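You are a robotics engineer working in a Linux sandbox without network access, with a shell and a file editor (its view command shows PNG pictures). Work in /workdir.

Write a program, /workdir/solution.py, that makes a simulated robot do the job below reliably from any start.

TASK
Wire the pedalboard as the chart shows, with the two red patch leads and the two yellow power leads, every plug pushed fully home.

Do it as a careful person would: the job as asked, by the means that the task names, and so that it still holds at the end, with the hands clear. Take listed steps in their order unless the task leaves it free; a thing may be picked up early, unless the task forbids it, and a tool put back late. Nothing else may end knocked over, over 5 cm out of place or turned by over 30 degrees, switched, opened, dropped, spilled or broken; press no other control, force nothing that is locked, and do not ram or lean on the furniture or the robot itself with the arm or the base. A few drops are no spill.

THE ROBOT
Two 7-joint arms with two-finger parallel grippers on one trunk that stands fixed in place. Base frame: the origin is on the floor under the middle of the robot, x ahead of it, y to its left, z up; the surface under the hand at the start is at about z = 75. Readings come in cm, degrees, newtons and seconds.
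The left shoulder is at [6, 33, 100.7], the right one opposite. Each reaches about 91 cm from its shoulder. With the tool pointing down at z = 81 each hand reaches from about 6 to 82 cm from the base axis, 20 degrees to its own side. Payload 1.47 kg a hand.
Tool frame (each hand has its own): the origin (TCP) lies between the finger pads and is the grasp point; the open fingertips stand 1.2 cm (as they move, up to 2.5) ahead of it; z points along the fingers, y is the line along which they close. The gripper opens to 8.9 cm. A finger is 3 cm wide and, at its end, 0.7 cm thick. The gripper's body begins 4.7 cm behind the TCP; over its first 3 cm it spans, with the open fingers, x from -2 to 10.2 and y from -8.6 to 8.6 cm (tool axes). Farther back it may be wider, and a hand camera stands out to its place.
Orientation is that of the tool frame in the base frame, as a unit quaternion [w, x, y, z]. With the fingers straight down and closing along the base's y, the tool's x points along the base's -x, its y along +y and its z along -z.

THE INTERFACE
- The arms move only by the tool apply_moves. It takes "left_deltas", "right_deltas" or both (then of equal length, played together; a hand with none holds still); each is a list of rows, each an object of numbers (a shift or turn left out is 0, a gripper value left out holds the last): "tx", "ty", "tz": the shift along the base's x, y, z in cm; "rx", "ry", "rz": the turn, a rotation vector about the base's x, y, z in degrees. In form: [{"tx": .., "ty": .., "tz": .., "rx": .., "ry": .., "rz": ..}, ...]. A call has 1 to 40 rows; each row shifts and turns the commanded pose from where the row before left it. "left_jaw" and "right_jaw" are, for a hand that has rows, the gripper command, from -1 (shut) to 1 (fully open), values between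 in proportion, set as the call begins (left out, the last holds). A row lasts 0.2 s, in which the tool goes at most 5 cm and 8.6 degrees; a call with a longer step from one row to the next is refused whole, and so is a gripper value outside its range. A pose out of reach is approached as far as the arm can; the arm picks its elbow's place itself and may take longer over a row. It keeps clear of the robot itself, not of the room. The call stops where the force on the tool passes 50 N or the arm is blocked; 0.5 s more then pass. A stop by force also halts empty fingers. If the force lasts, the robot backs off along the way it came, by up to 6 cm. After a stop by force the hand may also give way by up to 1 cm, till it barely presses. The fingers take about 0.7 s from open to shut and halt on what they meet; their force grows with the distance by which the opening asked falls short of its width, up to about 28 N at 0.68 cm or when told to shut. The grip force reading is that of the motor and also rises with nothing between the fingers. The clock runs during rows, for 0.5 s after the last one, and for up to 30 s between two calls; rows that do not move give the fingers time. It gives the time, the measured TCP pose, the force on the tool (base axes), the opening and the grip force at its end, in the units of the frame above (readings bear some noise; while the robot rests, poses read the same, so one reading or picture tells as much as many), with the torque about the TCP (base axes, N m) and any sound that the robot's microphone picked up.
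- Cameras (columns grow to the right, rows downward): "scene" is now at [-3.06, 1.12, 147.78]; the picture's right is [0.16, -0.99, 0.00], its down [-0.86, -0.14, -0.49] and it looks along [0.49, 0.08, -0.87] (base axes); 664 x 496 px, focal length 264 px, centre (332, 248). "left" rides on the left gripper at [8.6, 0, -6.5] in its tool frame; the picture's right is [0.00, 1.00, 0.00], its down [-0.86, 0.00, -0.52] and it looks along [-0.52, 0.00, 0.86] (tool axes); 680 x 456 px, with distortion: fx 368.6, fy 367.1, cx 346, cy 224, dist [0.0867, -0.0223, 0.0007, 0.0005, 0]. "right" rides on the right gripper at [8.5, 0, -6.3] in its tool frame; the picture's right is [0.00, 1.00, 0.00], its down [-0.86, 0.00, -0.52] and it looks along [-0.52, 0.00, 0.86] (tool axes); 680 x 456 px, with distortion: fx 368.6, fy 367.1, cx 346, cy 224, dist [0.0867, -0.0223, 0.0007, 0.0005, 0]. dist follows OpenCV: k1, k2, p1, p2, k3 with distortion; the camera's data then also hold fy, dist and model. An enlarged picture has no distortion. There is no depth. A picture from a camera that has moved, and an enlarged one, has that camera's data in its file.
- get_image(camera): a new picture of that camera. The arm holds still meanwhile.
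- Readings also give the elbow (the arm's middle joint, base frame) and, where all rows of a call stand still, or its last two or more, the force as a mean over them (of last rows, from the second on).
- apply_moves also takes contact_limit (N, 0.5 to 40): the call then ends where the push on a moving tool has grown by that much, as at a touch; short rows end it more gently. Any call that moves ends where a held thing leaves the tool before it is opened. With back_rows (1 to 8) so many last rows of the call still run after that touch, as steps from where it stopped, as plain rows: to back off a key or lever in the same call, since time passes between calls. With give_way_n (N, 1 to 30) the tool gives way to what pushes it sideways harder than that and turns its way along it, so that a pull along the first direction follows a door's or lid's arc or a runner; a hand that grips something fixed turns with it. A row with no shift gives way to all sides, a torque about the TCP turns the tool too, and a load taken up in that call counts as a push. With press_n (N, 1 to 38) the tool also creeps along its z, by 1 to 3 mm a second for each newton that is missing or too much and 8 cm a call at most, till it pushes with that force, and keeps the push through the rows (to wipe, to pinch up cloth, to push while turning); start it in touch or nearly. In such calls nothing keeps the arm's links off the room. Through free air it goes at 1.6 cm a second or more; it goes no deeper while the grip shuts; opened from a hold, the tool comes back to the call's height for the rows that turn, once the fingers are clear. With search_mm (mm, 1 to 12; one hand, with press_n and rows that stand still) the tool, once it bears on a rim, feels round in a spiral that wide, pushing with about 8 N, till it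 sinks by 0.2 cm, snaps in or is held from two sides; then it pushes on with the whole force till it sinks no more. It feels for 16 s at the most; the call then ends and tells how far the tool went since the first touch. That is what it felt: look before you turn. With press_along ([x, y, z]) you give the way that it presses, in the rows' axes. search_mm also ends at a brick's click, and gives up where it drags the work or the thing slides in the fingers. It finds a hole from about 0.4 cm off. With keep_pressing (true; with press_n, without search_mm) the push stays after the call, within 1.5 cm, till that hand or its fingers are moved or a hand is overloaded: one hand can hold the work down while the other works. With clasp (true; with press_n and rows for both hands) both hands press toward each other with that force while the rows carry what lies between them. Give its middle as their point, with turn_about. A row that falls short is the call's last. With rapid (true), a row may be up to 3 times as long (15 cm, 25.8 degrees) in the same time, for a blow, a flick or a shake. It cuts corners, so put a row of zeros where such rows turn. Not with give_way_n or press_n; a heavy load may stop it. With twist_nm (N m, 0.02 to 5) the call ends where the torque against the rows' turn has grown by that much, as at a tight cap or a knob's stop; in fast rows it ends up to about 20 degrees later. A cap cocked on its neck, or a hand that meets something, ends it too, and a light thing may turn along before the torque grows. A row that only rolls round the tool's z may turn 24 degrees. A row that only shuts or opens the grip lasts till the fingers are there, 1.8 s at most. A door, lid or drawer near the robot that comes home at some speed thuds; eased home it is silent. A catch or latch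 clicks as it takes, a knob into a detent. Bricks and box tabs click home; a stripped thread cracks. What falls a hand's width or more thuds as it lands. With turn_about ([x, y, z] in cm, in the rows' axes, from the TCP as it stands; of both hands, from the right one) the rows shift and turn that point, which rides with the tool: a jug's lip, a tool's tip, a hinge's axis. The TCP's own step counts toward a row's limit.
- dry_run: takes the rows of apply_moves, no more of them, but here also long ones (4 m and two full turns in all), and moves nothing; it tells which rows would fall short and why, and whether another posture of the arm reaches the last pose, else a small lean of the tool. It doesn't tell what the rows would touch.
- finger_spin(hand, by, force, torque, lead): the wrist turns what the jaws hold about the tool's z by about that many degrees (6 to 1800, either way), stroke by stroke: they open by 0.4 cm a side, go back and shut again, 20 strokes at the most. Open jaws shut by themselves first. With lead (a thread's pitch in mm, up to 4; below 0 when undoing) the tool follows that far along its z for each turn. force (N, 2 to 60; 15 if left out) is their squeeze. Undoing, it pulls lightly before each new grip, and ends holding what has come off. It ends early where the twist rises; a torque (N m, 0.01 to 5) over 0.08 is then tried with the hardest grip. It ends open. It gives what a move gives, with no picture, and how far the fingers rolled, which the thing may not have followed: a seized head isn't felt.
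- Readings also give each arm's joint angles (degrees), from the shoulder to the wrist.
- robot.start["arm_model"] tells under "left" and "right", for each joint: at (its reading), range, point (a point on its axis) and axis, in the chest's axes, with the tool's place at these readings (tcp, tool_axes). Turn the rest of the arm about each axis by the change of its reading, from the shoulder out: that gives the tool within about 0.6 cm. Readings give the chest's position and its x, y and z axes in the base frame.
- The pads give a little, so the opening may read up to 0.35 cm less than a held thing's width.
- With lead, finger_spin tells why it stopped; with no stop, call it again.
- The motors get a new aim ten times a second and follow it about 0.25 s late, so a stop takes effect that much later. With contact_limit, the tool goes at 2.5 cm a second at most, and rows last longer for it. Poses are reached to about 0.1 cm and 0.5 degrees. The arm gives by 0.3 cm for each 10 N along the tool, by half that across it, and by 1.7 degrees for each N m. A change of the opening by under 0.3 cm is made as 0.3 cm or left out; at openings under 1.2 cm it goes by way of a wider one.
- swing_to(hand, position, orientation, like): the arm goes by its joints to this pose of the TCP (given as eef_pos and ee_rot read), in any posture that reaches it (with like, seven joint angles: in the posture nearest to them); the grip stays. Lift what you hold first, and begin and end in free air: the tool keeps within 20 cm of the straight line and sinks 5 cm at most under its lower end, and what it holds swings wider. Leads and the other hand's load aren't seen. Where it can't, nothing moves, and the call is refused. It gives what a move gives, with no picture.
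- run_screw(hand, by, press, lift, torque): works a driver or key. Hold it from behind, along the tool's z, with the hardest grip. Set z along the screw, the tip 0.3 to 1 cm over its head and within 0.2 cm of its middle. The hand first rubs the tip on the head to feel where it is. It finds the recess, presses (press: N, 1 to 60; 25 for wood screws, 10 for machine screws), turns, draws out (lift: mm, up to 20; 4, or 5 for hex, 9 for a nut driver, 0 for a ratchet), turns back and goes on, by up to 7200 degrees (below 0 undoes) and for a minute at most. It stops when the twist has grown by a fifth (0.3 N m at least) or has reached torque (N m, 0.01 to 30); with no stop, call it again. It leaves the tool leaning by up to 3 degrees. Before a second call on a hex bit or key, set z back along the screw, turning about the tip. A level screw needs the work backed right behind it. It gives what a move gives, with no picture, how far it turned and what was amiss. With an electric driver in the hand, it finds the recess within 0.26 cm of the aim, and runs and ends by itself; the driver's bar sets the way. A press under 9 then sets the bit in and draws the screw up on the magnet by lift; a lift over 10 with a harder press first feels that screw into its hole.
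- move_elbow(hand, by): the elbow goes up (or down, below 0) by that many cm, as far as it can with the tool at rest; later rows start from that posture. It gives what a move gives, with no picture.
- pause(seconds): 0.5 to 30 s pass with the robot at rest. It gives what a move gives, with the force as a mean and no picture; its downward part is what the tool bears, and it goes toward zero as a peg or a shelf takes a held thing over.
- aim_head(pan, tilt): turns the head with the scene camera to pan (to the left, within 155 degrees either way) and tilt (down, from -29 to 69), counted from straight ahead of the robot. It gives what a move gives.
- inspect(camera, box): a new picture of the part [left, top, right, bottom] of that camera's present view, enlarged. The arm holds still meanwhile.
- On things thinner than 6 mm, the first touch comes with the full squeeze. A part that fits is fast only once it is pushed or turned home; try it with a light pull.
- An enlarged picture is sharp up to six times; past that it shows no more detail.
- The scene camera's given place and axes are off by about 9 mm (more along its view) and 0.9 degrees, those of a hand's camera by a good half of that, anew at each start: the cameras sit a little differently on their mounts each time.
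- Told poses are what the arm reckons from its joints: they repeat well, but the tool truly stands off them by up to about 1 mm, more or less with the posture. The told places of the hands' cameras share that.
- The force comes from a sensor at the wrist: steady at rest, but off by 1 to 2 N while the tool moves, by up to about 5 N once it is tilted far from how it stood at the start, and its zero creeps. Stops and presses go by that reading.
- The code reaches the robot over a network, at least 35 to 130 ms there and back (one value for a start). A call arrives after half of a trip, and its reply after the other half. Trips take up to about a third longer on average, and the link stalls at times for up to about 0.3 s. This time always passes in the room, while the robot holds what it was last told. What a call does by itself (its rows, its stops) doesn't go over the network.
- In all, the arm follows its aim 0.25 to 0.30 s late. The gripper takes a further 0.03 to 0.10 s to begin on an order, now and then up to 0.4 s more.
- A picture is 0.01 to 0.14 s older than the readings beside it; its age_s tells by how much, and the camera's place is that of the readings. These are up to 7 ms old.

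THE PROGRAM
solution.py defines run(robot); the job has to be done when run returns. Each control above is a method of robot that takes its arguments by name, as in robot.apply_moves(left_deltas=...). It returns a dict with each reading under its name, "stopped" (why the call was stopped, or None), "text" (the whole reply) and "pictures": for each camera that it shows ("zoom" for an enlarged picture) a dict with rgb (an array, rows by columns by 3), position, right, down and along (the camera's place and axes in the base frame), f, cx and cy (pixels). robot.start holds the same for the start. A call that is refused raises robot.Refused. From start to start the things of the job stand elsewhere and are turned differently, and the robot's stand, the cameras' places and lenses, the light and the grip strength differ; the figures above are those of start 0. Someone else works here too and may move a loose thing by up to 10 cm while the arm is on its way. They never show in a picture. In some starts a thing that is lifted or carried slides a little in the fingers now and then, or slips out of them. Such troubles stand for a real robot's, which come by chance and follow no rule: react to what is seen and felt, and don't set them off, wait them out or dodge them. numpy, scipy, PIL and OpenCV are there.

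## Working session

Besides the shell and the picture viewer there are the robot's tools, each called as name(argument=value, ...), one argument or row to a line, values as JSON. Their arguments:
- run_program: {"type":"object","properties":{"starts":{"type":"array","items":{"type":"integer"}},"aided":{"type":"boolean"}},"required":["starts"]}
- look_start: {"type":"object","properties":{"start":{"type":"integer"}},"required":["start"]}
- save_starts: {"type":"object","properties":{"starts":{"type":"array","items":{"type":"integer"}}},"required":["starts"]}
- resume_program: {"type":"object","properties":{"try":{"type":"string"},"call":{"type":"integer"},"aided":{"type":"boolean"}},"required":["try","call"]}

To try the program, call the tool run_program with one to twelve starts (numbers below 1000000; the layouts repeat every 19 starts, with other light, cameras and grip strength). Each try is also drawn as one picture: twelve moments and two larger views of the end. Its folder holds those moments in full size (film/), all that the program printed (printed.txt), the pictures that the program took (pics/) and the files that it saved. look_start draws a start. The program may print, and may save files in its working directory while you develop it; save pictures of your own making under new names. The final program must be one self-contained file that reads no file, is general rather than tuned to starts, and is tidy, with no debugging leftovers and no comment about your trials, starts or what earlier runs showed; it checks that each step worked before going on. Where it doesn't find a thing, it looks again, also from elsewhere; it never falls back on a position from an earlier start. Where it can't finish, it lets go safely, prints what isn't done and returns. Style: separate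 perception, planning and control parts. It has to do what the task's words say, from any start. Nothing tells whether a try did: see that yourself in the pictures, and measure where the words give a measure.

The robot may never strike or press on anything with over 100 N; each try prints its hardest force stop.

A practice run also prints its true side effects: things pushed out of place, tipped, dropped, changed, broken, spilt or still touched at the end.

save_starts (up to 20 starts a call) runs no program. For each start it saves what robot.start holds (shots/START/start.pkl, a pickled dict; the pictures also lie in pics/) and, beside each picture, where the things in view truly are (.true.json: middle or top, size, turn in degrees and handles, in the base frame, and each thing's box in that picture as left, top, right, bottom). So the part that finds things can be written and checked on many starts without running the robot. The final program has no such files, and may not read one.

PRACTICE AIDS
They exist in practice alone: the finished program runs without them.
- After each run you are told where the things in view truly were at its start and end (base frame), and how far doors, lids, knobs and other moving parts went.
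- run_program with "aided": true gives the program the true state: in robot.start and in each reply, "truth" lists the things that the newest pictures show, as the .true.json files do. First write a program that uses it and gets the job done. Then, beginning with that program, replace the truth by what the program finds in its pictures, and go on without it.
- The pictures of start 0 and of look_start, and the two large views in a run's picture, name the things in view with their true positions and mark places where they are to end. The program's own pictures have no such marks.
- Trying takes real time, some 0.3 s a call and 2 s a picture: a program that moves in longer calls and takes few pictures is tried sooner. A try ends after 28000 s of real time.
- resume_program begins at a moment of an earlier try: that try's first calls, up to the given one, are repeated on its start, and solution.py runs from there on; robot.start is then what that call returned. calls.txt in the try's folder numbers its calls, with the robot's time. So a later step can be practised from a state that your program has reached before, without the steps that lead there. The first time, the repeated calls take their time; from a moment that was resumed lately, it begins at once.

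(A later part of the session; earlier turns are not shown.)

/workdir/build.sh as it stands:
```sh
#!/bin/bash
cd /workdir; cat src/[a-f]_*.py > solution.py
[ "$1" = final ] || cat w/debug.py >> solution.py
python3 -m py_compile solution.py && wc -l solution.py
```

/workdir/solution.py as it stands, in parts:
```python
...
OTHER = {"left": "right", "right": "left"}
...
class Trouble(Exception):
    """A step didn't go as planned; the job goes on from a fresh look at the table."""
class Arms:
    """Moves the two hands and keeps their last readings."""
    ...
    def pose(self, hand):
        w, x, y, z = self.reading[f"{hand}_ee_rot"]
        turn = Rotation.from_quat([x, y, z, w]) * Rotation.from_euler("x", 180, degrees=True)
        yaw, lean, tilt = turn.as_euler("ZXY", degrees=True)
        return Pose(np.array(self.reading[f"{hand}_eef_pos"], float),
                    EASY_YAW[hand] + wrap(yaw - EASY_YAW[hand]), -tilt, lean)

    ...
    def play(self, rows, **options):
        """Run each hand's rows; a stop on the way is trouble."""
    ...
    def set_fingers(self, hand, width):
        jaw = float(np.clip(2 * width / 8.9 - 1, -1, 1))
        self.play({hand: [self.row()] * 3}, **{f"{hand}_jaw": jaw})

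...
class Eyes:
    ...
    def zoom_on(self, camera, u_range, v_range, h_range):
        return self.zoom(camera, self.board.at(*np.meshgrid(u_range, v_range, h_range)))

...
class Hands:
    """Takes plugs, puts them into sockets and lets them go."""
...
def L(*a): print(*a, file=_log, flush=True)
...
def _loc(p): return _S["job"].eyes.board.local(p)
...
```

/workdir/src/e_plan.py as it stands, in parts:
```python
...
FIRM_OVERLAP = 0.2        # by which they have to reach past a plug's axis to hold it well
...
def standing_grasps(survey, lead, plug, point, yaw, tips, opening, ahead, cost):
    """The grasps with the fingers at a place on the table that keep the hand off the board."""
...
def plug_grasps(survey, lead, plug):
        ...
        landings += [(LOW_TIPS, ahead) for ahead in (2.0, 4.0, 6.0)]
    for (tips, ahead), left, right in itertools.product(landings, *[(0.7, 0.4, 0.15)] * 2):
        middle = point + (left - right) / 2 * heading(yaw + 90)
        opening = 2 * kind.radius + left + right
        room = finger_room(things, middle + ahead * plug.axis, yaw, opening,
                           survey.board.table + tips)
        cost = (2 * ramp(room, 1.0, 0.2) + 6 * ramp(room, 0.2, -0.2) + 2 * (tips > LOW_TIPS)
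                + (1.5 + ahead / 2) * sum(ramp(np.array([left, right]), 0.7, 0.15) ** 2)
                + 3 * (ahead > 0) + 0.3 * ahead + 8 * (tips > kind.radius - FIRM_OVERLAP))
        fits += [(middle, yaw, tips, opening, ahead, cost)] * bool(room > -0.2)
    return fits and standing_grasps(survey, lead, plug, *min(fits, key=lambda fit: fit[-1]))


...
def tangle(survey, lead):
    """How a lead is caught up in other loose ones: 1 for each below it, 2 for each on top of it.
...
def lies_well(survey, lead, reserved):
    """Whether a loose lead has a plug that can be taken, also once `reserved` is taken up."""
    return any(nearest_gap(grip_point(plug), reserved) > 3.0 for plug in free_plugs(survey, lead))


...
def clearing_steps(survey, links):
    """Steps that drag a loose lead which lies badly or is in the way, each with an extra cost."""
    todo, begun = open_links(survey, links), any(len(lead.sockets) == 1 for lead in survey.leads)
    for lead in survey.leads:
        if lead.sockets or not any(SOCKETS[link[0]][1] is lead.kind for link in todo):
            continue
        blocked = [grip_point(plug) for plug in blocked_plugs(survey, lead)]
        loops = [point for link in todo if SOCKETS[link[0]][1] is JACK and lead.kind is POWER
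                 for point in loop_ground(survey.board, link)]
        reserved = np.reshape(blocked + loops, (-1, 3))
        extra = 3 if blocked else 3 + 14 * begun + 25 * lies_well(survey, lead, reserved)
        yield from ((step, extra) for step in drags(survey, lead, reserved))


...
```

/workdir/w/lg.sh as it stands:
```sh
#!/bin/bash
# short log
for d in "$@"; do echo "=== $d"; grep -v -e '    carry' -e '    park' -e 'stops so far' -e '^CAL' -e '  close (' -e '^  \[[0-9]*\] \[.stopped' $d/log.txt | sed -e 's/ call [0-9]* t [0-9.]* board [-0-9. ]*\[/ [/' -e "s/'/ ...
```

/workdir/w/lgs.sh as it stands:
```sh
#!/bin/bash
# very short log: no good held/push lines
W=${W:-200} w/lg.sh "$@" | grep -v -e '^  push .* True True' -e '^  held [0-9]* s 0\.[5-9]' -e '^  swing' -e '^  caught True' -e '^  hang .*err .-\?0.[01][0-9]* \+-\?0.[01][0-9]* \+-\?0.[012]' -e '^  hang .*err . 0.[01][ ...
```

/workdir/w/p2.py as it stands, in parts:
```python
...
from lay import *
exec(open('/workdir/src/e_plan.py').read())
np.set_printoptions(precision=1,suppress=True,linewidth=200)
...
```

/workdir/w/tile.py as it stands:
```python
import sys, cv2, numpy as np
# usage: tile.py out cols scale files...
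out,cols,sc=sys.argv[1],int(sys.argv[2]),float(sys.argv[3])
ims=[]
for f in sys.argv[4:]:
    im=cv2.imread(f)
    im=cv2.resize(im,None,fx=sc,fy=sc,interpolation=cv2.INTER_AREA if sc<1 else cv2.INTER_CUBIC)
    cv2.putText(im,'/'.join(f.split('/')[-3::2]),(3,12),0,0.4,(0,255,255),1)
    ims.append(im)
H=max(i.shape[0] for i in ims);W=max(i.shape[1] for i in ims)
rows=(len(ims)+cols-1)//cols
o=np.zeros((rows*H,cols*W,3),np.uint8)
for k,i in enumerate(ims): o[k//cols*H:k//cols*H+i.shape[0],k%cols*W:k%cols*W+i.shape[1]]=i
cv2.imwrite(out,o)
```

```bash
cd /workdir && python3 - <<'EOF'
p='src/e_plan.py'; s=open(p).read()
def rep(a,b):
    global s
    assert s.count(a)==1,(s.count(a),a)
    s=s.replace(a,b)
rep('''                + 3 * (ahead > 0) + 0.3 * ahead + 8 * (tips > kind.radius - FIRM_OVERLAP))
        fits += [(middle, yaw, tips, opening, ahead, cost)] * bool(room > -0.2)
    return fits and standing_grasps(survey, lead, plug, *min(fits, key=lambda fit: fit[-1]))
''','''                + 2 * (ahead > 0) + 0.2 * ahead)
        if room > -0.2:
            weak = tips > kind.radius - FIRM_OVERLAP
            fits.append((cost + 12 * weak, (middle, yaw, tips, opening, ahead, cost)))
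    return fits and standing_grasps(survey, lead, plug, *min(fits, key=lambda fit: fit[0])[1])
''')
rep('''        extra = 3 if blocked else 3 + 14 * begun + 25 * lies_well(survey, lead, reserved)
''','''        extra = 3 if blocked else (3 + 14 * begun + 4 * tangle(survey, lead)
                                   + 25 * lies_well(survey, lead, reserved))
''')
open(p,'w').write(s)
EOF
./build.sh && python3 w/p2.py runs/033_start230/sv08.pkl runs/033_start249/sv07.pkl runs/033_start249/sv08.pkl runs/032_start230/sv0[5-7].pkl; grep -E "SURVEY|STEP" runs/033_start249/log.txt | cut -c1-60; cat w/diag1.py; sed -n 240,250p runs/033_start230/calls.txt | cut -c1-150
```

```text
2181 solution.py
33_start230/sv08.pkl 1.7 0.5 y(18,1,89)>delay @(19,-1) r91/2.1+6.0 c22.0 | y(19,-6,-96)>choru @(19,7) l-95/2.1+6.0 c25.5 | y(18,1,89)>delay @(19,7) l91/2.1+6.0 c25.5
33_start249/sv07.pkl 1.7 0.5 y(18,1,88)>delay @(19,-1) r90/2.1+6.0 c24.7 | y(19,-6,-95)>choru @(19,7) l-95/2.1+6.0 c27.6 | y(18,1,88)>choru @(19,-1) r90/2.1+6.0 c27.9
33_start249/sv08.pkl 1.6 0.4 y(19,-6,-82)>choru @(19,7) l-81/2.1+6.0 c25.7 | y(19,-6,-82)>choru @(19,-1) r-81/2.1+6.0 c28.8 | y(19,-6,-82)>delay @(19,7) l-81/2.1+6.0 c30.3
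32_start230/sv05.pkl 1.7 0.5 r(12,-15,-73)>chorus OUT r-72/2.8 c1.3 | rdelay IN>delay IN @(12,-21) r1/2.4 c11.7 | rdelay IN>chorus OUT @(12,-17) r1/2.4 c16.4
32_start230/sv06.pkl 1.6 0.5 y(18,1,89)>delay @(19,-1) r91/2.4+6.0 c21.7 | y(18,1,89)>delay @(19,7) l91/2.4+6.0 c25.1 | y(18,1,89)>choru @(19,-1) r91/2.4+6.0 c25.2
32_start230/sv07.pkl 1.7 0.5 y(21,-5,-102)>choru @(19,7) l-101/2.1 c24.9 | ypinch(19,-6)>TOW(13,-9) l-76/1.4 c25.1 | y(21,-5,-102)>choru @(19,-1) r-101/2.1 c28.9
SURVEY 1 call 37 t 51.1 board 47.59 -2.77 1.28 ['r:(4.6,-12.
SURVEY 2 call 51 t 84.8 board 47.60 -2.77 1.28 ['r:(10.4,-14
STEP r (10.6,6.7,-104) left -102/2.8 -> chorus IN  @(12.0,29
SURVEY 3 call 94 t 185.9 board 47.60 -2.77 1.28 ['r:chorus I
STEP r (12.3,23.0,72) left 74/2.8 -> fuzz OUT    c0.7
SURVEY 4 call 111 t 219.0 board 47.60 -2.77 1.28 ['r:chorus 
STEP r (11.0,22.0,64) left 66/2.8 -> fuzz OUT    c0.6
SURVEY 5 call 150 t 290.6 board 47.60 -2.77 1.28 ['r:fuzz OU
STEP r (10.4,-14.5,106) right 107/2.8 -> delay IN  @(12.0,-2
SURVEY 6 call 190 t 375.1 board 47.60 -2.77 1.28 ['r:fuzz OU
STEP r (12.4,-14.9,-73) right -71/2.8 -> chorus OUT    c1.2
SURVEY 7 call 229 t 451.4 board 47.60 -2.77 1.28 ['r:fuzz OU
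STEP y (19.1,-6.1,-95)^ left -94/2.4 -> TOW (21.1,-6.1)    c
SURVEY 8 call 246 t 482.9 board 47.60 -2.77 1.28 ['r:fuzz OU
STEP y pinch(19.3,2.0) left -95/1.4 -> TOW (14.9,6.2)    c21
SURVEY 9 call 263 t 515.8 board 47.60 -2.77 1.28 ['r:fuzz OU
STEP y (15.8,-2.4,-77) left -75/2.4 -> chorus DC+supply 9V H
SURVEY 10 call 329 t 673.2 board 47.60 -2.77 1.28 ['r:fuzz O
STEP y (21.2,1.1,86) left 88/1.8 -> delay DC+supply 12V HANG
SURVEY 11 call 391 t 839.4 board 47.60 -2.77 1.28 ['r:fuzz O

# ---- diagnostic ----
import pickle
def run(robot):
    np.set_printoptions(precision=1,suppress=True,linewidth=200)
    f=open('log.txt','w');arms=Arms(robot);arms.play({h:[arms.row()]*2 for h in HANDS})
    hold=max(HANDS,key=lambda h:arms.pose(h).position[2]);catch=OTHER[hold]
    place=arms.pose(hold).position-HANG*[1,SIDE[hold],1]
    print(place,[ (arms.pose(h).position,arms.pose(h).yaw,arms.pose(h).tilt) for h in HANDS],file=f)
    rows=arms.rows({h:[spread_pose(h,arms.pose(h),place)] for h in HANDS},2.0,8.0)
    for k in range(0,len(rows[hold]),3):
        r=robot.apply_moves(contact_limit=8,**{h+'_deltas':rows[h][k:k+3] for h in HANDS});arms.reading=r
        print(k,r['t'],r['stopped'],arms.pose(catch).position,'%.0f %.0f'%(arms.pose(catch).yaw,arms.pose(catch).tilt),arms.width(catch),arms.force(catch),arms.force(hold),r[catch+'_joint angles'],file=f,flush=True)
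        if k<12:
            robot.get_image(camera='scene');robot.get_image(camera=catch)
240 471.3 s apply_moves
241 476.9 s apply_moves
242 476.9 s inspect
243 477.0 s inspect
244 477.1 s inspect
245 479.5 s dry_run
246 480.9 s apply_moves
247 484.9 s apply_moves
248 485.0 s get_image
249 486.2 s apply_moves
250 489.0 s apply_moves
```

run_program(
  starts=[230,249,211,247,253,229],
  aided=true,
)

```text
start 230: the program ran to its end; ended at 760 s after 359 calls; force stops 0; side effects: none; picture: runs/035_start230/film.png
truly, at the start (base frame, cm): red patch lead middle [41.2, 9.7, 75.4]; jack plug middle [42.3, 0.1, 75.7], turned 169.0 degrees; jack plug middle [36.4, 1.3, 75.7], turned 169.0 degrees; red patch lead middle [42.3, -23.0, 75.4]; jack plug middle [36.8, -15.0, 75.7], turned 16.0 degrees; jack plug middle [42.6, -13.4, 75.7], turned 16.0 degrees; yellow power lead middle [27.5, 1.1, 75.2]; power plug middle [28.6, -10.3, 75.5], turned 177.0 degrees; power plug middle [22.6, -10.0, 75.5], turned 177.0 degrees; yellow power lead middle [26.9, -12.3, 75.3]; power plug middle [23.4, -0.8, 75.5], turned -2.0 degrees; power plug middle [29.4, -1.0, 75.5], turned -2.0 degrees; pedalboard middle [53.7, -2.6, 79.7], turned -89.0 degrees; purple key switch middle [40.7, -47.8, 76.5], turned -180.0 degrees; orange key switch middle [49.1, -47.8, 76.5], turned -90.0 degrees; switch rack middle [44.9, -50.0, 75.5], turned -90.0 degrees
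truly, at the end (base frame, cm): red patch lead middle [37.5, 9.3, 79.5]; jack plug middle [46.6, 12.0, 80.4], turned -89.0 degrees; jack plug middle [46.7, 7.2, 80.4], turned -89.0 degrees; red patch lead middle [38.8, -1.6, 79.2]; jack plug middle [47.1, -5.2, 80.4], turned -89.0 degrees; jack plug middle [46.9, -0.4, 80.4], turned -88.0 degrees; yellow power lead middle [38.5, -11.0, 78.0]; power plug middle [46.2, 3.4, 80.4], turned -89.0 degrees; power plug middle [46.7, -25.2, 80.4], turned -89.0 degrees; yellow power lead middle [36.3, -15.9, 77.1]; power plug middle [46.4, -9.0, 80.4], turned -89.0 degrees; power plug middle [46.7, -21.4, 80.4], turned -89.0 degrees; purple key switch middle [40.7, -47.8, 76.5], turned -180.0 degrees; blue key switch middle [44.9, -52.2, 76.5], turned 0.0 degrees; switch rack middle [44.9, -50.0, 75.5], turned -90.0 degrees; orange key switch middle [49.1, -47.8, 76.5], turned -90.0 degrees

start 249: the program ran to its end; ended at 783 s after 369 calls; force stops 0; side effects: none; picture: runs/035_start249/film.png
truly, at the start (base frame, cm): red patch lead middle [41.2, 9.7, 75.4]; jack plug middle [42.3, 0.1, 75.7], turned 169.0 degrees; jack plug middle [36.4, 1.3, 75.7], turned 169.0 degrees; red patch lead middle [42.3, -23.0, 75.4]; jack plug middle [36.8, -15.0, 75.7], turned 16.0 degrees; jack plug middle [42.6, -13.4, 75.7], turned 16.0 degrees; yellow power lead middle [27.5, 1.1, 75.2]; power plug middle [28.6, -10.3, 75.5], turned 177.0 degrees; power plug middle [22.6, -10.0, 75.5], turned 177.0 degrees; yellow power lead middle [26.9, -12.3, 75.3]; power plug middle [23.4, -0.8, 75.5], turned -2.0 degrees; power plug middle [29.4, -1.0, 75.5], turned -2.0 degrees; pedalboard middle [53.7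, -2.6, 79.7], turned -89.0 degrees; purple key switch middle [40.7, -47.8, 76.5], turned -180.0 degrees; orange key switch middle [49.1, -47.8, 76.5], turned -90.0 degrees; wiring chart middle [75.8, 2.8, 88.3], turned -98.0 degrees
truly, at the end (base frame, cm): red patch lead middle [37.8, 9.0, 79.5]; jack plug middle [46.9, 11.9, 80.4], turned -88.0 degrees; jack plug middle [47.0, 7.1, 80.4], turned -88.0 degrees; red patch lead middle [39.0, -2.1, 79.6]; jack plug middle [47.4, -5.3, 80.4], turned -89.0 degrees; jack plug middle [47.3, -0.5, 80.4], turned -87.0 degrees; yellow power lead middle [39.2, -11.1, 78.1]; power plug middle [46.5, 3.2, 80.4], turned -88.0 degrees; power plug middle [47.5, -25.3, 80.4], turned -88.0 degrees; yellow power lead middle [36.7, -16.2, 77.3]; power plug middle [46.9, -9.1, 80.4], turned -88.0 degrees; power plug middle [47.3, -21.5, 80.4], turned -88.0 degrees; purple key switch middle [40.7, -47.8, 76.5], turned -180.0 degrees; blue key switch middle [44.9, -52.2, 76.5], turned 0.0 degrees; switch rack middle [44.9, -50.0, 75.5], turned -90.0 degrees; orange key switch middle [49.1, -47.8, 76.5], turned -90.0 degrees

start 211: the program ran to its end; ended at 747 s after 355 calls; force stops 0; side effects: none; picture: runs/035_start211/film.png
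truly, at the start (base frame, cm): red patch lead middle [41.2, 9.7, 75.4]; jack plug middle [42.3, 0.1, 75.7], turned 169.0 degrees; jack plug middle [36.4, 1.3, 75.7], turned 169.0 degrees; red patch lead middle [42.3, -23.0, 75.4]; jack plug middle [36.8, -15.0, 75.7], turned 16.0 degrees; jack plug middle [42.6, -13.4, 75.7], turned 16.0 degrees; yellow power lead middle [27.5, 1.1, 75.2]; power plug middle [28.6, -10.3, 75.5], turned 177.0 degrees; power plug middle [22.6, -10.0, 75.5], turned 177.0 degrees; yellow power lead middle [26.9, -12.3, 75.3]; power plug middle [23.4, -0.8, 75.5], turned -2.0 degrees; power plug middle [29.4, -1.0, 75.5], turned -2.0 degrees; pedalboard middle [53.7, -2.6, 79.7], turned -89.0 degrees; purple key switch middle [40.7, -47.8, 76.5], turned -180.0 degrees; orange key switch middle [49.1, -47.8, 76.5], turned -90.0 degrees; switch rack middle [44.9, -50.0, 75.5], turned -90.0 degrees
truly, at the end (base frame, cm): red patch lead middle [37.6, 9.3, 79.5]; jack plug middle [46.7, 12.0, 80.4], turned -89.0 degrees; jack plug middle [46.8, 7.2, 80.4], turned -89.0 degrees; red patch lead middle [38.8, -1.9, 78.8]; jack plug middle [47.1, -5.2, 80.4], turned -89.0 degrees; jack plug middle [46.9, -0.4, 80.4], turned -88.0 degrees; yellow power lead middle [38.3, -11.1, 78.7]; power plug middle [46.1, 3.4, 80.4], turned -88.0 degrees; power plug middle [46.8, -25.2, 80.4], turned -89.0 degrees; yellow power lead middle [36.1, -15.7, 77.4]; power plug middle [46.4, -9.0, 80.4], turned -89.0 degrees; power plug middle [46.7, -21.4, 80.4], turned -89.0 degrees; purple key switch middle [40.7, -47.8, 76.5], turned -180.0 degrees; blue key switch middle [44.9, -52.2, 76.5], turned 0.0 degrees; switch rack middle [44.9, -50.0, 75.5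], turned -90.0 degrees; orange key switch middle [49.1, -47.8, 76.5], turned -90.0 degrees

start 247: the program ran to its end; ended at 752 s after 357 calls; force stops 0; side effects: none; picture: runs/035_start247/film.png
truly, at the start (base frame, cm): red patch lead middle [37.6, 11.5, 75.4]; jack plug middle [41.1, 2.5, 75.7], turned -177.0 degrees; jack plug middle [35.1, 2.1, 75.7], turned -177.0 degrees; red patch lead middle [36.2, -21.4, 75.4]; jack plug middle [35.4, -11.8, 75.7], turned -13.0 degrees; jack plug middle [41.3, -13.1, 75.7], turned -13.0 degrees; yellow power lead middle [26.6, 23.4, 75.2]; power plug middle [31.1, 12.5, 75.5], turned -172.0 degrees; power plug middle [25.2, 11.7, 75.5], turned -172.0 degrees; yellow power lead middle [27.3, -14.0, 75.2]; power plug middle [23.8, -2.7, 75.5], turned 3.0 degrees; power plug middle [29.8, -2.4, 75.5], turned 3.0 degrees; pedalboard middle [52.0, -8.0, 79.7], turned -86.0 degrees; purple key switch middle [40.7, -47.8, 76.5], turned -180.0 degrees; orange key switch middle [49.1, -47.8, 76.5], turned -90.0 degrees; switch rack middle [44.9, -50.0, 75.5], turned -90.0 degrees
truly, at the end (base frame, cm): red patch lead middle [35.4, 3.3, 79.6]; jack plug middle [44.4, 6.4, 80.4], turned -86.0 degrees; jack plug middle [44.7, 1.6, 80.4], turned -86.0 degrees; red patch lead middle [36.2, -8.9, 79.5]; jack plug middle [45.2, -6.0, 80.4], turned -87.0 degrees; jack plug middle [45.5, -10.8, 80.4], turned -86.0 degrees; yellow power lead middle [37.2, -16.9, 78.0]; power plug middle [44.2, -2.2, 80.4], turned -86.0 degrees; power plug middle [46.0, -30.8, 80.4], turned -87.0 degrees; yellow power lead middle [35.1, -21.3, 77.1]; power plug middle [45.0, -14.6, 80.4], turned -86.0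 degrees; power plug middle [45.8, -27.0, 80.4], turned -86.0 degrees; purple key switch middle [40.7, -47.8, 76.5], turned -180.0 degrees; blue key switch middle [44.9, -52.2, 76.5], turned 0.0 degrees; switch rack middle [44.9, -50.0, 75.5], turned -90.0 degrees; orange key switch middle [49.1, -47.8, 76.5], turned -90.0 degrees

start 253: the program ran to its end; ended at 747 s after 342 calls; force stops 0; side effects: none; picture: runs/035_start253/film.png
truly, at the start (base frame, cm): red patch lead middle [39.9, 12.7, 75.4]; jack plug middle [42.2, 3.3, 75.7], turned 176.0 degrees; jack plug middle [36.2, 3.8, 75.7], turned 176.0 degrees; red patch lead middle [41.6, -25.8, 75.4]; jack plug middle [36.1, -17.8, 75.7], turned 17.0 degrees; jack plug middle [41.8, -16.1, 75.7], turned 17.0 degrees; yellow power lead middle [33.1, 16.0, 75.2]; power plug middle [29.1, 4.8, 75.5], turned 146.0 degrees; power plug middle [24.2, 8.2, 75.5], turned 146.0 degrees; yellow power lead middle [23.1, -12.8, 75.2]; power plug middle [23.2, -0.9, 75.5], turned -15.0 degrees; power plug middle [28.9, -2.5, 75.5], turned -15.0 degrees; pedalboard middle [52.3, -1.0, 79.7], turned -90.0 degrees; purple key switch middle [40.7, -47.8, 76.5], turned -180.0 degrees; orange key switch middle [49.1, -47.8, 76.5], turned -90.0 degrees; switch rack middle [44.9, -50.0, 75.5], turned -90.0 degrees
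truly, at the end (base frame, cm): red patch lead middle [37.3, 10.1, 79.0]; jack plug middle [45.5, 9.0, 80.4], turned -90.0 degrees; jack plug middle [45.5, 13.8, 80.4], turned -89.0 degrees; red patch lead middle [37.5, 0.3, 79.0]; jack plug middle [45.6, -3.4, 80.4], turned -90.0 degrees; jack plug middle [45.6, 1.4, 80.4], turned -89.0 degrees; yellow power lead middle [37.0, -9.0, 78.0]; power plug middle [44.8, 5.2, 80.4], turned -90.0 degrees; power plug middle [44.9, -23.4, 80.4], turned -90.0 degrees; yellow power lead middle [34.6, -13.5, 77.1]; power plug middle [44.9, -7.2, 80.4], turned -90.0 degrees; power plug middle [45.0, -19.6, 80.4], turned -90.0 degrees; purple key switch middle [40.7, -47.8, 76.5], turned -180.0 degrees; blue key switch middle [44.9, -52.2, 76.5], turned 0.0 degrees; switch rack middle [44.9, -50.0, 75.5], turned -90.0 degrees; orange key switch middle [49.1, -47.8, 76.5], turned -90.0 degrees

start 229: the program ran to its end; ended at 769 s after 370 calls; force stops 0; side effects: none; picture: runs/035_start229/film.png
truly, at the start (base frame, cm): red patch lead middle [52.5, 12.6, 75.4]; jack plug middle [53.3, 2.9, 75.7], turned 167.0 degrees; jack plug middle [47.5, 4.3, 75.7], turned 167.0 degrees; red patch lead middle [52.2, -27.6, 75.4]; jack plug middle [45.9, -20.2, 75.7], turned 22.0 degrees; jack plug middle [51.4, -18.0, 75.7], turned 23.0 degrees; yellow power lead middle [46.5, 0.1, 75.2]; power plug middle [53.1, -10.4, 75.5], turned 176.0 degrees; power plug middle [47.1, -10.0, 75.5], turned 176.0 degrees; yellow power lead middle [37.1, -23.8, 75.2]; power plug middle [35.2, -12.1, 75.5], turned -6.0 degrees; power plug middle [41.2, -12.7, 75.5], turned -6.0 degrees; pedalboard middle [63.8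, -7.7, 79.7], turned -91.0 degrees; purple key switch middle [50.7, -52.8, 76.5], turned -180.0 degrees
truly, at the end (base frame, cm): red patch lead middle [48.3, 4.9, 79.5]; jack plug middle [57.5, 7.2, 80.4], turned -91.0 degrees; jack plug middle [57.4, 2.4, 80.4], turned -91.0 degrees; red patch lead middle [48.9, -6.3, 79.0]; jack plug middle [57.1, -10.0, 80.4], turned -92.0 degrees; jack plug middle [57.1, -5.2, 80.4], turned -91.0 degrees; yellow power lead middle [48.6, -15.9, 78.1]; power plug middle [55.9, -30.0, 80.4], turned -92.0 degrees; yellow power lead middle [45.6, -19.6, 77.4]; power plug middle [56.3, -13.8, 80.4], turned -91.0 degrees; power plug middle [56.0, -26.2, 80.4], turned -91.0 degrees; purple key switch middle [50.7, -52.8, 76.5], turned -180.0 degrees; blue key switch middle [54.9, -57.2, 76.5], turned 0.0 degrees; switch rack middle [54.9, -55.0, 75.5], turned -90.0 degrees; orange key switch middle [59.1, -52.8, 76.5], turned -90.0 degrees
```

```bash
cd /workdir && W=190 w/lgs.sh runs/035_start* | cut -c1-190
```

```text
=== runs/035_start211
SURVEY 1 [r:(10.6,6.7,-103)-(4.6,5.4,-104), r:(10.4,-14.5,107)-(4.5,-12.9,107), y:(24.2,1.5,88)-(18.2,1.1,89), y:(19.1,-6.1,-95)-(25.0,-5.6,-96)]
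  TROUBLE 41 stopped in row 10 (left hand): TOUCH
SURVEY 2 [r:(10.6,6.7,-103)-(4.6,5.4,-104), r:(10.4,-14.4,107)-(4.5,-12.9,107), y:(24.2,1.5,88)-(18.2,1.1,89), y:(19.1,-6.1,-95)-(25.0,-5.6,-96)]
STEP r (10.6,6.7,-103) left -102/2.8 -> chorus IN  @(12.0,29.0)  c0.4
SURVEY 3 [r:chorus IN-(12.2,22.2,72), r:(10.4,-14.4,106)-(4.6,-12.9,106), y:(24.2,1.5,88)-(18.2,1.1,90), y:(19.1,-6.1,-95)-(25.0,-5.6,-96)]
STEP r (12.2,22.2,72) left 73/2.8 -> fuzz OUT    c0.6
SURVEY 4 [R1 r:(10.4,-14.5,107)-(4.5,-12.9,107), y:(24.2,1.5,89)-(18.2,1.1,89), y:(19.0,-6.1,-95)-(25.0,-5.6,-96)]
STEP r (10.4,-14.5,107) right 108/2.8 -> delay IN  @(12.0,-21.4)  c3.9
SURVEY 5 [R1 r:delay IN-(12.4,-15.0,-72), y:(19.7,-5.9,-103)-(25.0,-5.6,-96), y:(24.2,1.5,89)-(18.2,1.1,88)]
STEP r (12.4,-15.0,-72) right -71/2.8 -> chorus OUT    c1.2
SURVEY 6 [R1 R2 y:(19.7,-5.9,-103)-(25.0,-5.6,-96), y:(24.2,1.5,87)-(18.2,1.1,88)]
STEP y (18.2,1.1,88) right 89/2.1 AHEAD6.0 -> delay DC+supply 12V HANG w182 @(19.0,-0.8)  c22.0
SURVEY 7 [R1 R2 Y1, y:(24.1,-4.9,-120)]
HANDVIEW 8 [R1 R2 Y1, y:(24.1,-5.0,-119)-(27.5,-4.2,-118)]
STEP y (24.1,-5.0,-119) left -118/2.4 -> chorus DC+supply 9V HANG w-182 @(18.8,7.2)  c1.8
  hang 3 [ 0.89  0.32 -0.4 ] err [-0.25 -0.18  0.02] true [ 1.14  0.5  -0.42] 6 0.3s
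  hang 4 [ 0.85  0.33 -0.39] err [-0.29 -0.17  0.03] true [ 1.14  0.5  -0.42] 6 0.3s
SURVEY 9 [R1 R2 Y2, Y1]
END real 1071 s
=== runs/035_start229
SURVEY 1 [r:(10.4,-15.3,116)-(4.9,-12.9,113), r:(9.8,14.1,-100)-(4.0,12.9,-100), y:(22.4,-6.1,88)-(16.4,-6.6,89), y:(10.4,-1.6,-94)-(4.5,-1.9,-95)]
  TROUBLE 42 stopped in row 10 (left hand): TOUCH
SURVEY 2 [r:(10.4,-15.3,116)-(4.9,-12.9,113), r:(9.8,14.0,-100)-(4.0,12.9,-100), y:(22.4,-6.1,88)-(16.4,-6.6,89), y:(10.5,-1.6,-94)-(4.5,-1.9,-95)]
STEP r (9.8,14.0,-100)^ left -101/2.8 -> chorus IN  @(12.0,29.0)  c2.5
SURVEY 3 [r:chorus IN-(12.6,22.3,71), r:(10.4,-15.3,116)-(4.9,-12.9,113), y:(22.4,-6.1,88)-(16.4,-6.6,89), y:(10.5,-1.6,-94)-(4.5,-1.9,-94)]
STEP r (12.6,22.3,71) left 69/2.8 -> fuzz OUT    c0.7
SURVEY 4 [R1 r:(10.4,-15.3,116)-(4.9,-12.9,113), y:(22.4,-6.1,88)-(16.4,-6.6,89), y:(10.5,-1.6,-94)-(4.5,-1.9,-94)]
STEP y (10.5,-1.6,-94) right 84/2.4 -> TOW (11.5,-6.1)    c9.6
SURVEY 5 [R1 r:(10.4,-15.3,116)-(4.9,-12.9,114), y:(22.4,-6.1,88)-(16.4,-6.6,89), y:(4.3,-1.9,-99)-(11.5,-5.5,-98)]
STEP r (10.4,-15.3,116) right 114/2.8 -> delay IN  @(12.0,-21.4)  c10.4
SURVEY 6 [R1 r:delay IN-(12.3,-14.8,-73), y:(22.4,-6.1,88)-(16.3,-6.5,89), y:(11.5,-5.5,-98)-(4.3,-1.9,-99)]
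STEP r (12.3,-14.8,-73) right -74/2.8 -> chorus OUT    c1.2
SURVEY 7 [R1 R2 y:(22.4,-6.1,88)-(16.3,-6.5,89), y:(11.5,-5.5,-98)-(4.3,-1.9,-99)]
STEP y (11.5,-5.5,-98) right -99/2.4 -> chorus DC+supply 9V HANGLOW w162 @(19.1,3.2)  c19.2
  hang 1 [-0.97  0.09  0.45] err [-0.49 -0.21  0.18] true [-0.49  0.3   0.27] 17 0.3s
  hang 2 [-0.99  0.08  0.46] err [-0.5  -0.22  0.19] true [-0.49  0.3   0.27] 17 0.2s
SURVEY 8 [R1 R2 Y2, y:(22.4,-6.1,88)-(16.3,-6.5,89)]
STEP y (16.3,-6.5,89) right 88/2.4 -> delay DC+supply 12V HANG w183 @(19.1,3.2)  c0.0
SURVEY 9 [R1 R2 Y2, Y1]
END real 1082 s
=== runs/035_start230
SURVEY 1 [r:(10.4,-14.5,106)-(4.6,-12.9,106), r:(10.6,6.7,-103)-(4.7,5.4,-103), y:(19.0,-6.1,-96)-(24.9,-5.7,-96), y:(24.1,1.4,88)-(18.1,1.1,89)]
  TROUBLE 42 stopped in row 11 (left hand): TOUCH
SURVEY 2 [r:(10.4,-14.5,106)-(4.6,-12.9,106), r:(10.6,6.7,-103)-(4.8,5.4,-103), y:(19.0,-6.1,-96)-(24.9,-5.7,-96), y:(24.1,1.4,88)-(18.1,1.1,89)]
STEP r (10.6,6.7,-103) left -102/2.8 -> chorus IN  @(12.0,29.0)  c0.4
SURVEY 3 [r:chorus IN-(12.4,22.3,71), r:(10.4,-14.5,106)-(4.6,-13.0,106), y:(24.1,1.4,88)-(18.1,1.1,89), y:(19.0,-6.1,-96)-(24.9,-5.7,-96)]
STEP r (12.4,22.3,71) left 72/2.8 -> fuzz OUT    c0.7
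SURVEY 4 [R1 r:(10.4,-14.5,106)-(4.6,-12.9,106), y:(19.0,-6.1,-96)-(24.9,-5.7,-96), y:(24.1,1.4,88)-(18.1,1.1,88)]
STEP r (10.4,-14.5,106) right 107/2.8 -> delay IN  @(12.0,-21.4)  c3.9
SURVEY 5 [R1 r:delay IN-(12.0,-15.1,-72), y:(24.1,1.4,87)-(18.2,1.1,87), y:(24.9,-5.7,-96)-(20.6,-5.6,-115)]
STEP r (12.0,-15.1,-72) right -70/2.8 -> chorus OUT    c1.2
SURVEY 6 [R1 R2 y:(20.6,-5.6,-114)-(24.9,-5.7,-97), y:(24.1,1.4,88)-(18.2,1.1,87)]
STEP y (18.2,1.1,87) right 89/2.1 AHEAD6.0 -> delay DC+supply 12V HANG w178 @(19.0,-0.7)  c21.2
  hang 1 [-0.05 -0.27 -0.08] err [-0.05 -0.07  0.36] true [-0.   -0.2  -0.44] 5 0.3s
  hang 2 [-0.03 -0.28 -0.14] err [-0.03 -0.08  0.3 ] true [-0.   -0.2  -0.44] 5 0.3s
SURVEY 7 [R1 R2 Y1, y:(27.1,-3.5,-107)]
HANDVIEW 8 [R1 R2 Y1, y:(27.1,-3.6,-107)]
HANDVIEW 9 [R1 R2 Y1, y:(27.2,-3.4,-108)]
STEP y (27.1,-3.5,-107) right -105/2.4 -> chorus DC+supply 9V HANG w236 @(19.0,-0.7)  c4.4
  hang 3 [-0.32 -0.1  -0.7 ] err [0.18 0.   0.04] true [-0.5  -0.1  -0.74] 5 0.3s
SURVEY 10 [R1 R2 Y2, Y1]
END real 1198 s
=== runs/035_start247
SURVEY 1 [r:(10.2,13.6,-91)-(4.1,13.5,-92), r:(11.4,-5.0,75)-(5.7,-6.8,75), y:(15.7,5.9,91)-(21.7,5.9,92), y:(19.5,22.4,-88)-(13.5,22.8,-89)]
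  TROUBLE 44 stopped in row 10 (right hand): TOUCH
SURVEY 2 [r:(10.2,13.6,-92)-(4.1,13.5,-92), r:(11.4,-5.0,75)-(5.6,-6.8,75), y:(19.5,22.4,-87)-(13.5,22.8,-89), y:(15.7,5.9,91)-(21.7,5.9,92)]
STEP r (11.4,-5.0,75) right 79/2.8 -> chorus OUT  @(12.0,-16.6)  c1.3
SURVEY 3 [r:chorus OUT-(12.0,-10.2,-69), r:(10.2,13.6,-92)-(4.1,13.5,-92), y:(15.7,5.8,91)-(21.7,6.0,91), y:(19.5,22.4,-88)-(13.5,22.8,-89)]
STEP r (12.0,-10.2,-69) right -66/2.8 -> delay IN    c0.6
SURVEY 4 [R2 r:(10.1,13.6,-91)-(4.2,13.5,-91), y:(15.8,5.8,90)-(21.7,6.0,92), y:(19.5,22.4,-88)-(13.5,22.8,-89)]
STEP y (15.8,5.8,90) right 94/2.4 -> delay DC+supply 12V HANG w186 @(18.6,5.6)  c3.0
  hang 1 [ 0.19 -0.19 -0.18] err [-0.    0.01  0.06] true [ 0.2  -0.2  -0.24] 2 0.3s
  hang 2 [ 0.2  -0.2  -0.18] err [0.   0.   0.06] true [ 0.2  -0.2  -0.24] 2 0.3s
SURVEY 5 [R2 r:(10.2,13.6,-92)-(4.1,13.5,-92), Y1, y:(19.5,22.4,-88)-(13.5,22.8,-89)]
STEP y (13.5,22.8,-89) left -85/2.4 -> chorus DC+supply 9V HANG w-186 @(18.1,13.6)  c3.0
SURVEY 6 [R2 r:(10.2,13.6,-92)-(4.1,13.5,-92), Y2, Y1]
STEP r (10.2,13.6,-92) left -88/2.8 -> chorus IN  @(12.0,29.0)  c0.4
SURVEY 7 [r:chorus IN-(12.2,22.0,69), R2 Y2, Y1]
STEP r (12.2,22.0,69) right 73/2.8 -> fuzz OUT    c0.6
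SURVEY 8 [R1 R2 Y2, Y1]
END real 1057 s
=== runs/035_start249
SURVEY 1 [r:(10.4,-14.5,106)-(4.6,-12.9,106), r:(10.6,6.7,-104)-(4.7,5.4,-104), y:(24.2,1.5,88)-(18.2,1.2,88), y:(19.1,-6.1,-96)-(25.1,-5.6,-96)]
  TROUBLE 44 stopped in row 10 (left hand): TOUCH
SURVEY 2 [r:(4.6,-12.9,106)-(10.4,-14.5,106), r:(10.6,6.7,-104)-(4.7,5.4,-104), y:(24.2,1.5,88)-(18.2,1.2,88), y:(19.1,-6.1,-96)-(25.1,-5.6,-96)]
STEP r (10.6,6.7,-104) left -102/2.8 -> chorus IN  @(12.0,29.0)  c0.4
  TROUBLE 62 stopped in row 3 (left hand): the held thing left the tool
  PUTDOWN [left] [0.0]
SURVEY 3 [r:(10.4,-14.5,106)-(4.6,-12.9,106), r:(10.6,6.6,-101)-(4.8,5.4,-103), y:(24.2,1.5,88)-(18.2,1.2,88), y:(25.1,-5.6,-96)-(19.1,-6.1,-96)]
STEP r (10.4,-14.5,106) right 108/2.8 -> delay IN  @(12.0,-21.4)  c3.6
SURVEY 4 [r:delay IN-(12.5,-15.5,-73), r:(4.8,5.4,-103)-(10.5,6.6,-102), y:(24.2,1.5,88)-(18.3,1.2,87), y:(19.8,-5.9,-105)-(25.0,-5.7,-96)]
STEP r (12.5,-15.5,-73) right -71/2.8 -> chorus OUT    c1.3
SURVEY 5 [R2 r:(10.6,6.6,-98)-(4.6,5.4,-99), y:(19.8,-5.9,-105)-(25.0,-5.6,-96), y:(24.2,1.5,88)-(18.2,1.2,88)]
STEP r (10.6,6.6,-98) left -96/2.8 -> chorus IN  @(12.0,29.0)  c13.1
SURVEY 6 [r:chorus IN-(12.5,22.9,74), R2 y:(19.9,-5.9,-105)-(25.0,-5.6,-95), y:(24.2,1.5,88)-(18.2,1.2,88)]
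STEP r (12.5,22.9,74) left 76/2.8 -> fuzz OUT    c0.7
SURVEY 7 [R1 R2 y:(19.8,-5.9,-106)-(25.1,-5.6,-96), y:(24.2,1.5,88)-(18.2,1.2,88)]
STEP y (18.2,1.2,88) right 89/2.1 AHEAD6.0 -> delay DC+supply 12V HANG w181 @(19.0,-0.8)  c22.9
  hang 1 [-0.09  0.1  -0.96] err [ 0.01  0.   -0.1 ] true [-0.1   0.1  -0.86] 4 0.3s
SURVEY 8 [R1 R2 Y1, y:(25.4,-5.2,-102)-(22.4,-6.5,-109)]
STEP y (22.4,-6.5,-109) left -107/2.1 -> chorus DC+supply 9V HANG w-189 @(18.7,7.6)  c1.5
SURVEY 9 [R1 R2 Y2, Y1]
END real 1095 s
=== runs/035_start253
SURVEY 1 [r:(9.8,7.3,-95)-(3.8,6.8,-96), r:(9.5,-19.2,108)-(3.7,-17.5,108), y:(21.3,10.3,-125)-(16.4,6.9,-126), y:(23.3,-0.8,75)-(17.5,-2.4,76)]
  TROUBLE 41 stopped in row 12 (left hand): TOUCH
SURVEY 2 [r:(9.8,7.2,-95)-(3.8,6.7,-95), r:(9.5,-19.2,107)-(3.7,-17.5,108), y:(21.3,10.3,-125)-(16.3,6.9,-126), y:(23.3,-0.8,75)-(17.5,-2.4,76)]
STEP r (9.8,7.2,-95) left -95/2.8 -> fuzz OUT  @(12.0,33.8)  c3.1
SURVEY 3 [r:fuzz OUT-(12.5,26.8,69), r:(9.5,-19.2,108)-(3.7,-17.5,108), y:(21.3,10.3,-125)-(16.4,6.9,-126), y:(23.3,-0.8,75)-(17.5,-2.4,76)]
STEP r (12.5,26.8,69) left 70/2.8 -> chorus IN    c1.6
SURVEY 4 [R1 r:(9.5,-19.2,108)-(3.7,-17.5,108), y:(16.4,6.9,-126)-(21.3,10.3,-125), y:(23.3,-0.8,75)-(17.5,-2.4,76)]
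STEP r (9.5,-19.2,108) right 108/2.8 -> delay IN  @(12.0,-21.4)  c6.7
SURVEY 5 [R1 r:delay IN-(12.4,-14.9,-72), y:(21.3,10.3,-125)-(16.4,6.9,-125), y:(23.3,-0.8,75)-(17.5,-2.4,76)]
STEP r (12.4,-14.9,-72) right -71/2.8 -> chorus OUT    c1.2
SURVEY 6 [R1 R2 y:(16.4,6.9,-126)-(21.3,10.3,-125), y:(23.3,-0.8,75)-(17.5,-2.4,76)]
STEP y (17.5,-2.4,76) right 77/2.4 -> delay DC+supply 12V HANG w182 @(19.0,-2.9)  c0.0
  hang 1 [-0.1  -0.22 -0.06] err [-0.21  0.08 -0.03] true [ 0.11 -0.3  -0.03] 2 0.3s
  hang 2 [-0.1  -0.21 -0.06] err [-0.21  0.09 -0.03] true [ 0.11 -0.3  -0.03] 2 0.3s
SURVEY 7 [R1 R2 Y1, y:(21.3,10.3,-125)-(16.4,6.9,-125)]
STEP y (16.4,6.9,-125) left -125/2.4 -> chorus DC+supply 9V HANG w-181 @(19.0,5.1)  c0.0
SURVEY 8 [R1 R2 Y2, Y1]
END real 1011 s
```

```bash
cd /workdir && python3 w/tile.py w/t.png 2 0.75 runs/035_start230/sv0[67].jpg runs/035_start211/sv0[67].jpg runs/035_start249/sv0[78].jpg; ls runs/035_start230/film runs/035_start230/pics | head -90 | tr '\n' ' '
```

```text
runs/035_start230/film: 00_0s.png 01_19s.png 02_47s.png 03_84s.png 04_139s.png 05_175s.png 06_226s.png 07_296s.png 08_378s.png 09_497s.png 10_621s.png 11_760s.png  runs/035_start230/pics: 000_left.json 000_left.png 000_right.json 000_right.png 000_scene.json 000_scene.png 004_scene.json 004_scene.png 005_zoom.json 005_zoom.png 006_zoom.json 006_zoom.png 007_zoom.json 007_zoom.png 010_left.json 010_left.png 012_left.json 012_left.png 015_left.json 015_left.png 017_left.json 017_left.png 019_left.json 019_left.png 022_left.json 022_left.png 026_right.json 026_right.png 028_right.json 028_right.png 031_right.json 031_right.png 033_right.json 033_right.png 035_right.json 035_right.png 038_right.json 038_right.png 040_zoom.json 040_zoom.png 041_zoom.json 041_zoom.png 042_zoom.json 042_zoom.png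 044_zoom.json 044_zoom.png 045_zoom.json 045_zoom.png 061_zoom.json 061_zoom.png 063_zoom.json 063_zoom.png 064_zoom.json 064_zoom.png 069_left.json 069_left.png 080_zoom.json 080_zoom.png 109_zoom.json 109_zoom.png 110_zoom.json 110_zoom.png 111_zoom.json 111_zoom.png 116_left.json 116_left.png 125_zoom.json 125_zoom.png 153_zoom.json 153_zoom.png 154_zoom.json 154_zoom.png 155_zoom.json 155_zoom.png 159_right.json 
```

View /workdir/w/t.png

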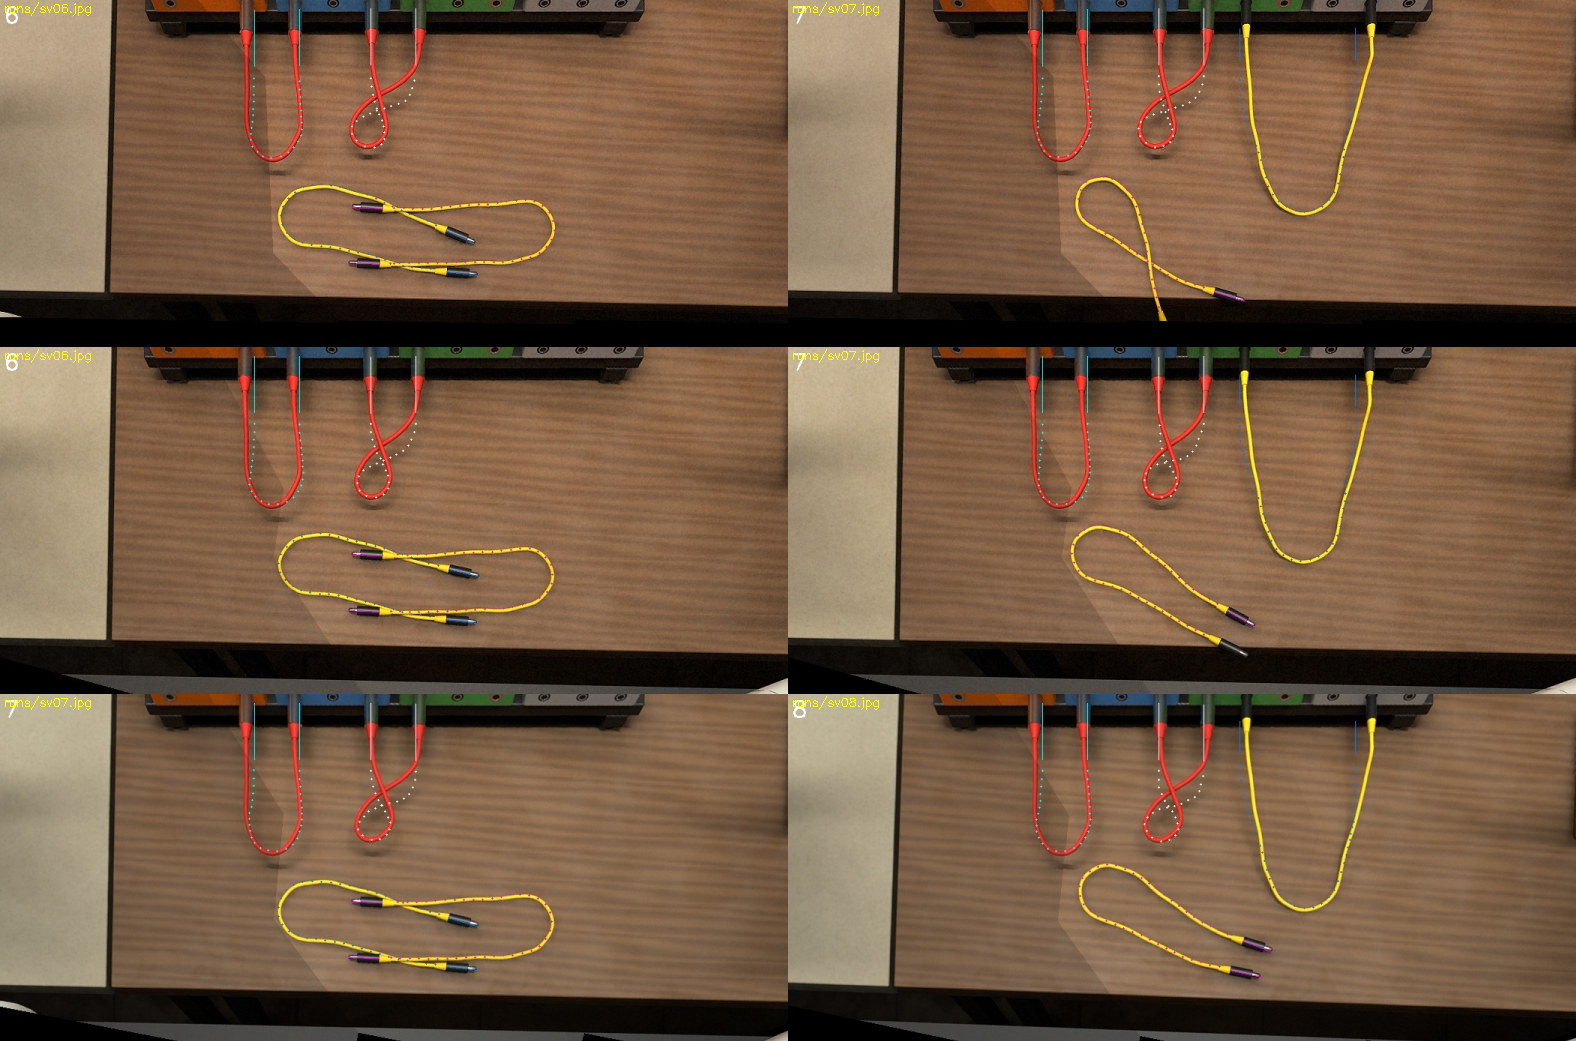

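```bash
cd /workdir && grep -E "SURVEY" runs/035_start230/log.txt | cut -c1-40 | tr '\n' ';'; cat > w/diag2.py <<'EOF'

# ---- diagnostic: film the plough and the lift, fake slips ----
_F = {"n": 0, "fake": ["A", "B", "-", "C", "-"]}
def _snap(tag):
    e = _S["job"].eyes; _F["n"] += 1
    v = e.zoom_on("scene", (8, 32), (-20, 16), (0, 2)); cv2.imwrite("f%02d.jpg" % _F["n"], v.rgb[:, :, ::-1])
    L("  snap", _F["n"], tag, [(t["name"][:5], _loc(np.array(t["centre"])).round(1).tolist()) for t in _S["truth"] if t["name"] == "power plug"])
_shut = Hands.shut_on
def shut_on(self, hand, plug):
    if _F["n"] == 0: _snap("ploughed")
    _shut(self, hand, plug)
Hands.shut_on = shut_on
_carry = Arms.carry
def carry(self, ways):
    if _F["n"] == 1:
        (hand, way), = ways.items(); rows = self.rows(ways, 2.0, 8.0)[hand]
        for k in range(0, len(rows), 3):
            self.play({hand: rows[k:k + 3]}, contact_limit=8); _snap("row %d %s" % (k + 3, _loc(self.pose(hand).position)))
        return
    if len(ways) == 2 and len(ways["left"]) == 1 and _F["fake"]:
        kind = _F["fake"].pop(0); hands = _S["job"].hands; catcher = _S["catcher"]
        if kind != "-":
            rows = self.rows(ways, 2.0, 8.0); self.play({h: r[:3] for h, r in rows.items()}, contact_limit=8)
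            if kind == "A": hands.held[catcher] = None
            if kind == "B": hands.held[OTHER[catcher]] = None
            if kind == "C": self.set_fingers(OTHER[catcher], 2.0); self.set_fingers(OTHER[catcher], 0.0)
            raise Trouble("fake " + kind)
    _carry(self, ways)
Arms.carry = carry
EOF
./build.sh && cat w/diag2.py >> solution.py
```

```text
SURVEY 1 call 37 t 50.7 board 47.59 -2.8;SURVEY 2 call 51 t 83.7 board 47.59 -2.8;SURVEY 3 call 91 t 181.0 board 47.59 -2.;SURVEY 4 call 129 t 252.6 board 47.59 -2;SURVEY 5 call 171 t 339.4 board 47.59 -2;SURVEY 6 call 214 t 419.7 board 47.59 -2;SURVEY 7 call 286 t 588.6 board 47.59 -2;SURVEY 10 call 359 t 760.2 board 47.59 -;2181 solution.py
```

resume_program(
  try="runs/035_start230",
  call=222,
  aided=true,
)

```text
start 230: the program ran to its end; ended at 633 s after 131 calls; force stops 0; side effects: none; picture: runs/036_start230/film.png
truly, at the start (base frame, cm): red patch lead middle [41.2, 9.7, 75.4]; jack plug middle [42.3, 0.1, 75.7], turned 169.0 degrees; jack plug middle [36.4, 1.3, 75.7], turned 169.0 degrees; red patch lead middle [42.3, -23.0, 75.4]; jack plug middle [36.8, -15.0, 75.7], turned 16.0 degrees; jack plug middle [42.6, -13.4, 75.7], turned 16.0 degrees; yellow power lead middle [27.5, 1.1, 75.2]; power plug middle [28.6, -10.3, 75.5], turned 177.0 degrees; power plug middle [22.6, -10.0, 75.5], turned 177.0 degrees; yellow power lead middle [26.9, -12.3, 75.3]; power plug middle [23.4, -0.8, 75.5], turned -2.0 degrees; power plug middle [29.4, -1.0, 75.5], turned -2.0 degrees; pedalboard middle [53.7, -2.6, 79.7], turned -89.0 degrees; purple key switch middle [40.7, -47.8, 76.5], turned -180.0 degrees; orange key switch middle [49.1, -47.8, 76.5], turned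 -90.0 degrees; switch rack middle [44.9, -50.0, 75.5], turned -90.0 degrees
truly, at the end (base frame, cm): red patch lead middle [37.5, 9.3, 79.5]; jack plug middle [46.6, 12.0, 80.4], turned -89.0 degrees; jack plug middle [46.7, 7.2, 80.4], turned -89.0 degrees; red patch lead middle [38.9, -1.5, 79.2]; jack plug middle [47.1, -5.2, 80.4], turned -89.0 degrees; jack plug middle [46.9, -0.4, 80.4], turned -89.0 degrees; yellow power lead middle [27.4, 1.1, 75.2]; power plug middle [26.7, -9.8, 75.5], turned 159.0 degrees; power plug middle [22.6, -10.0, 75.5], turned 177.0 degrees; yellow power lead middle [26.9, -12.3, 75.3]; power plug middle [23.4, -0.8, 75.5], turned -2.0 degrees; power plug middle [29.3, -1.0, 75.5], turned -3.0 degrees; purple key switch middle [40.7, -47.8, 76.5], turned -180.0 degrees; blue key switch middle [44.9, -52.2, 76.5], turned 0.0 degrees; switch rack middle [44.9, -50.0, 75.5], turned -90.0 degrees; orange key switch middle [49.1, -47.8, 76.5], turned -90.0 degrees
Not done: the board and its chart weren't made out
```

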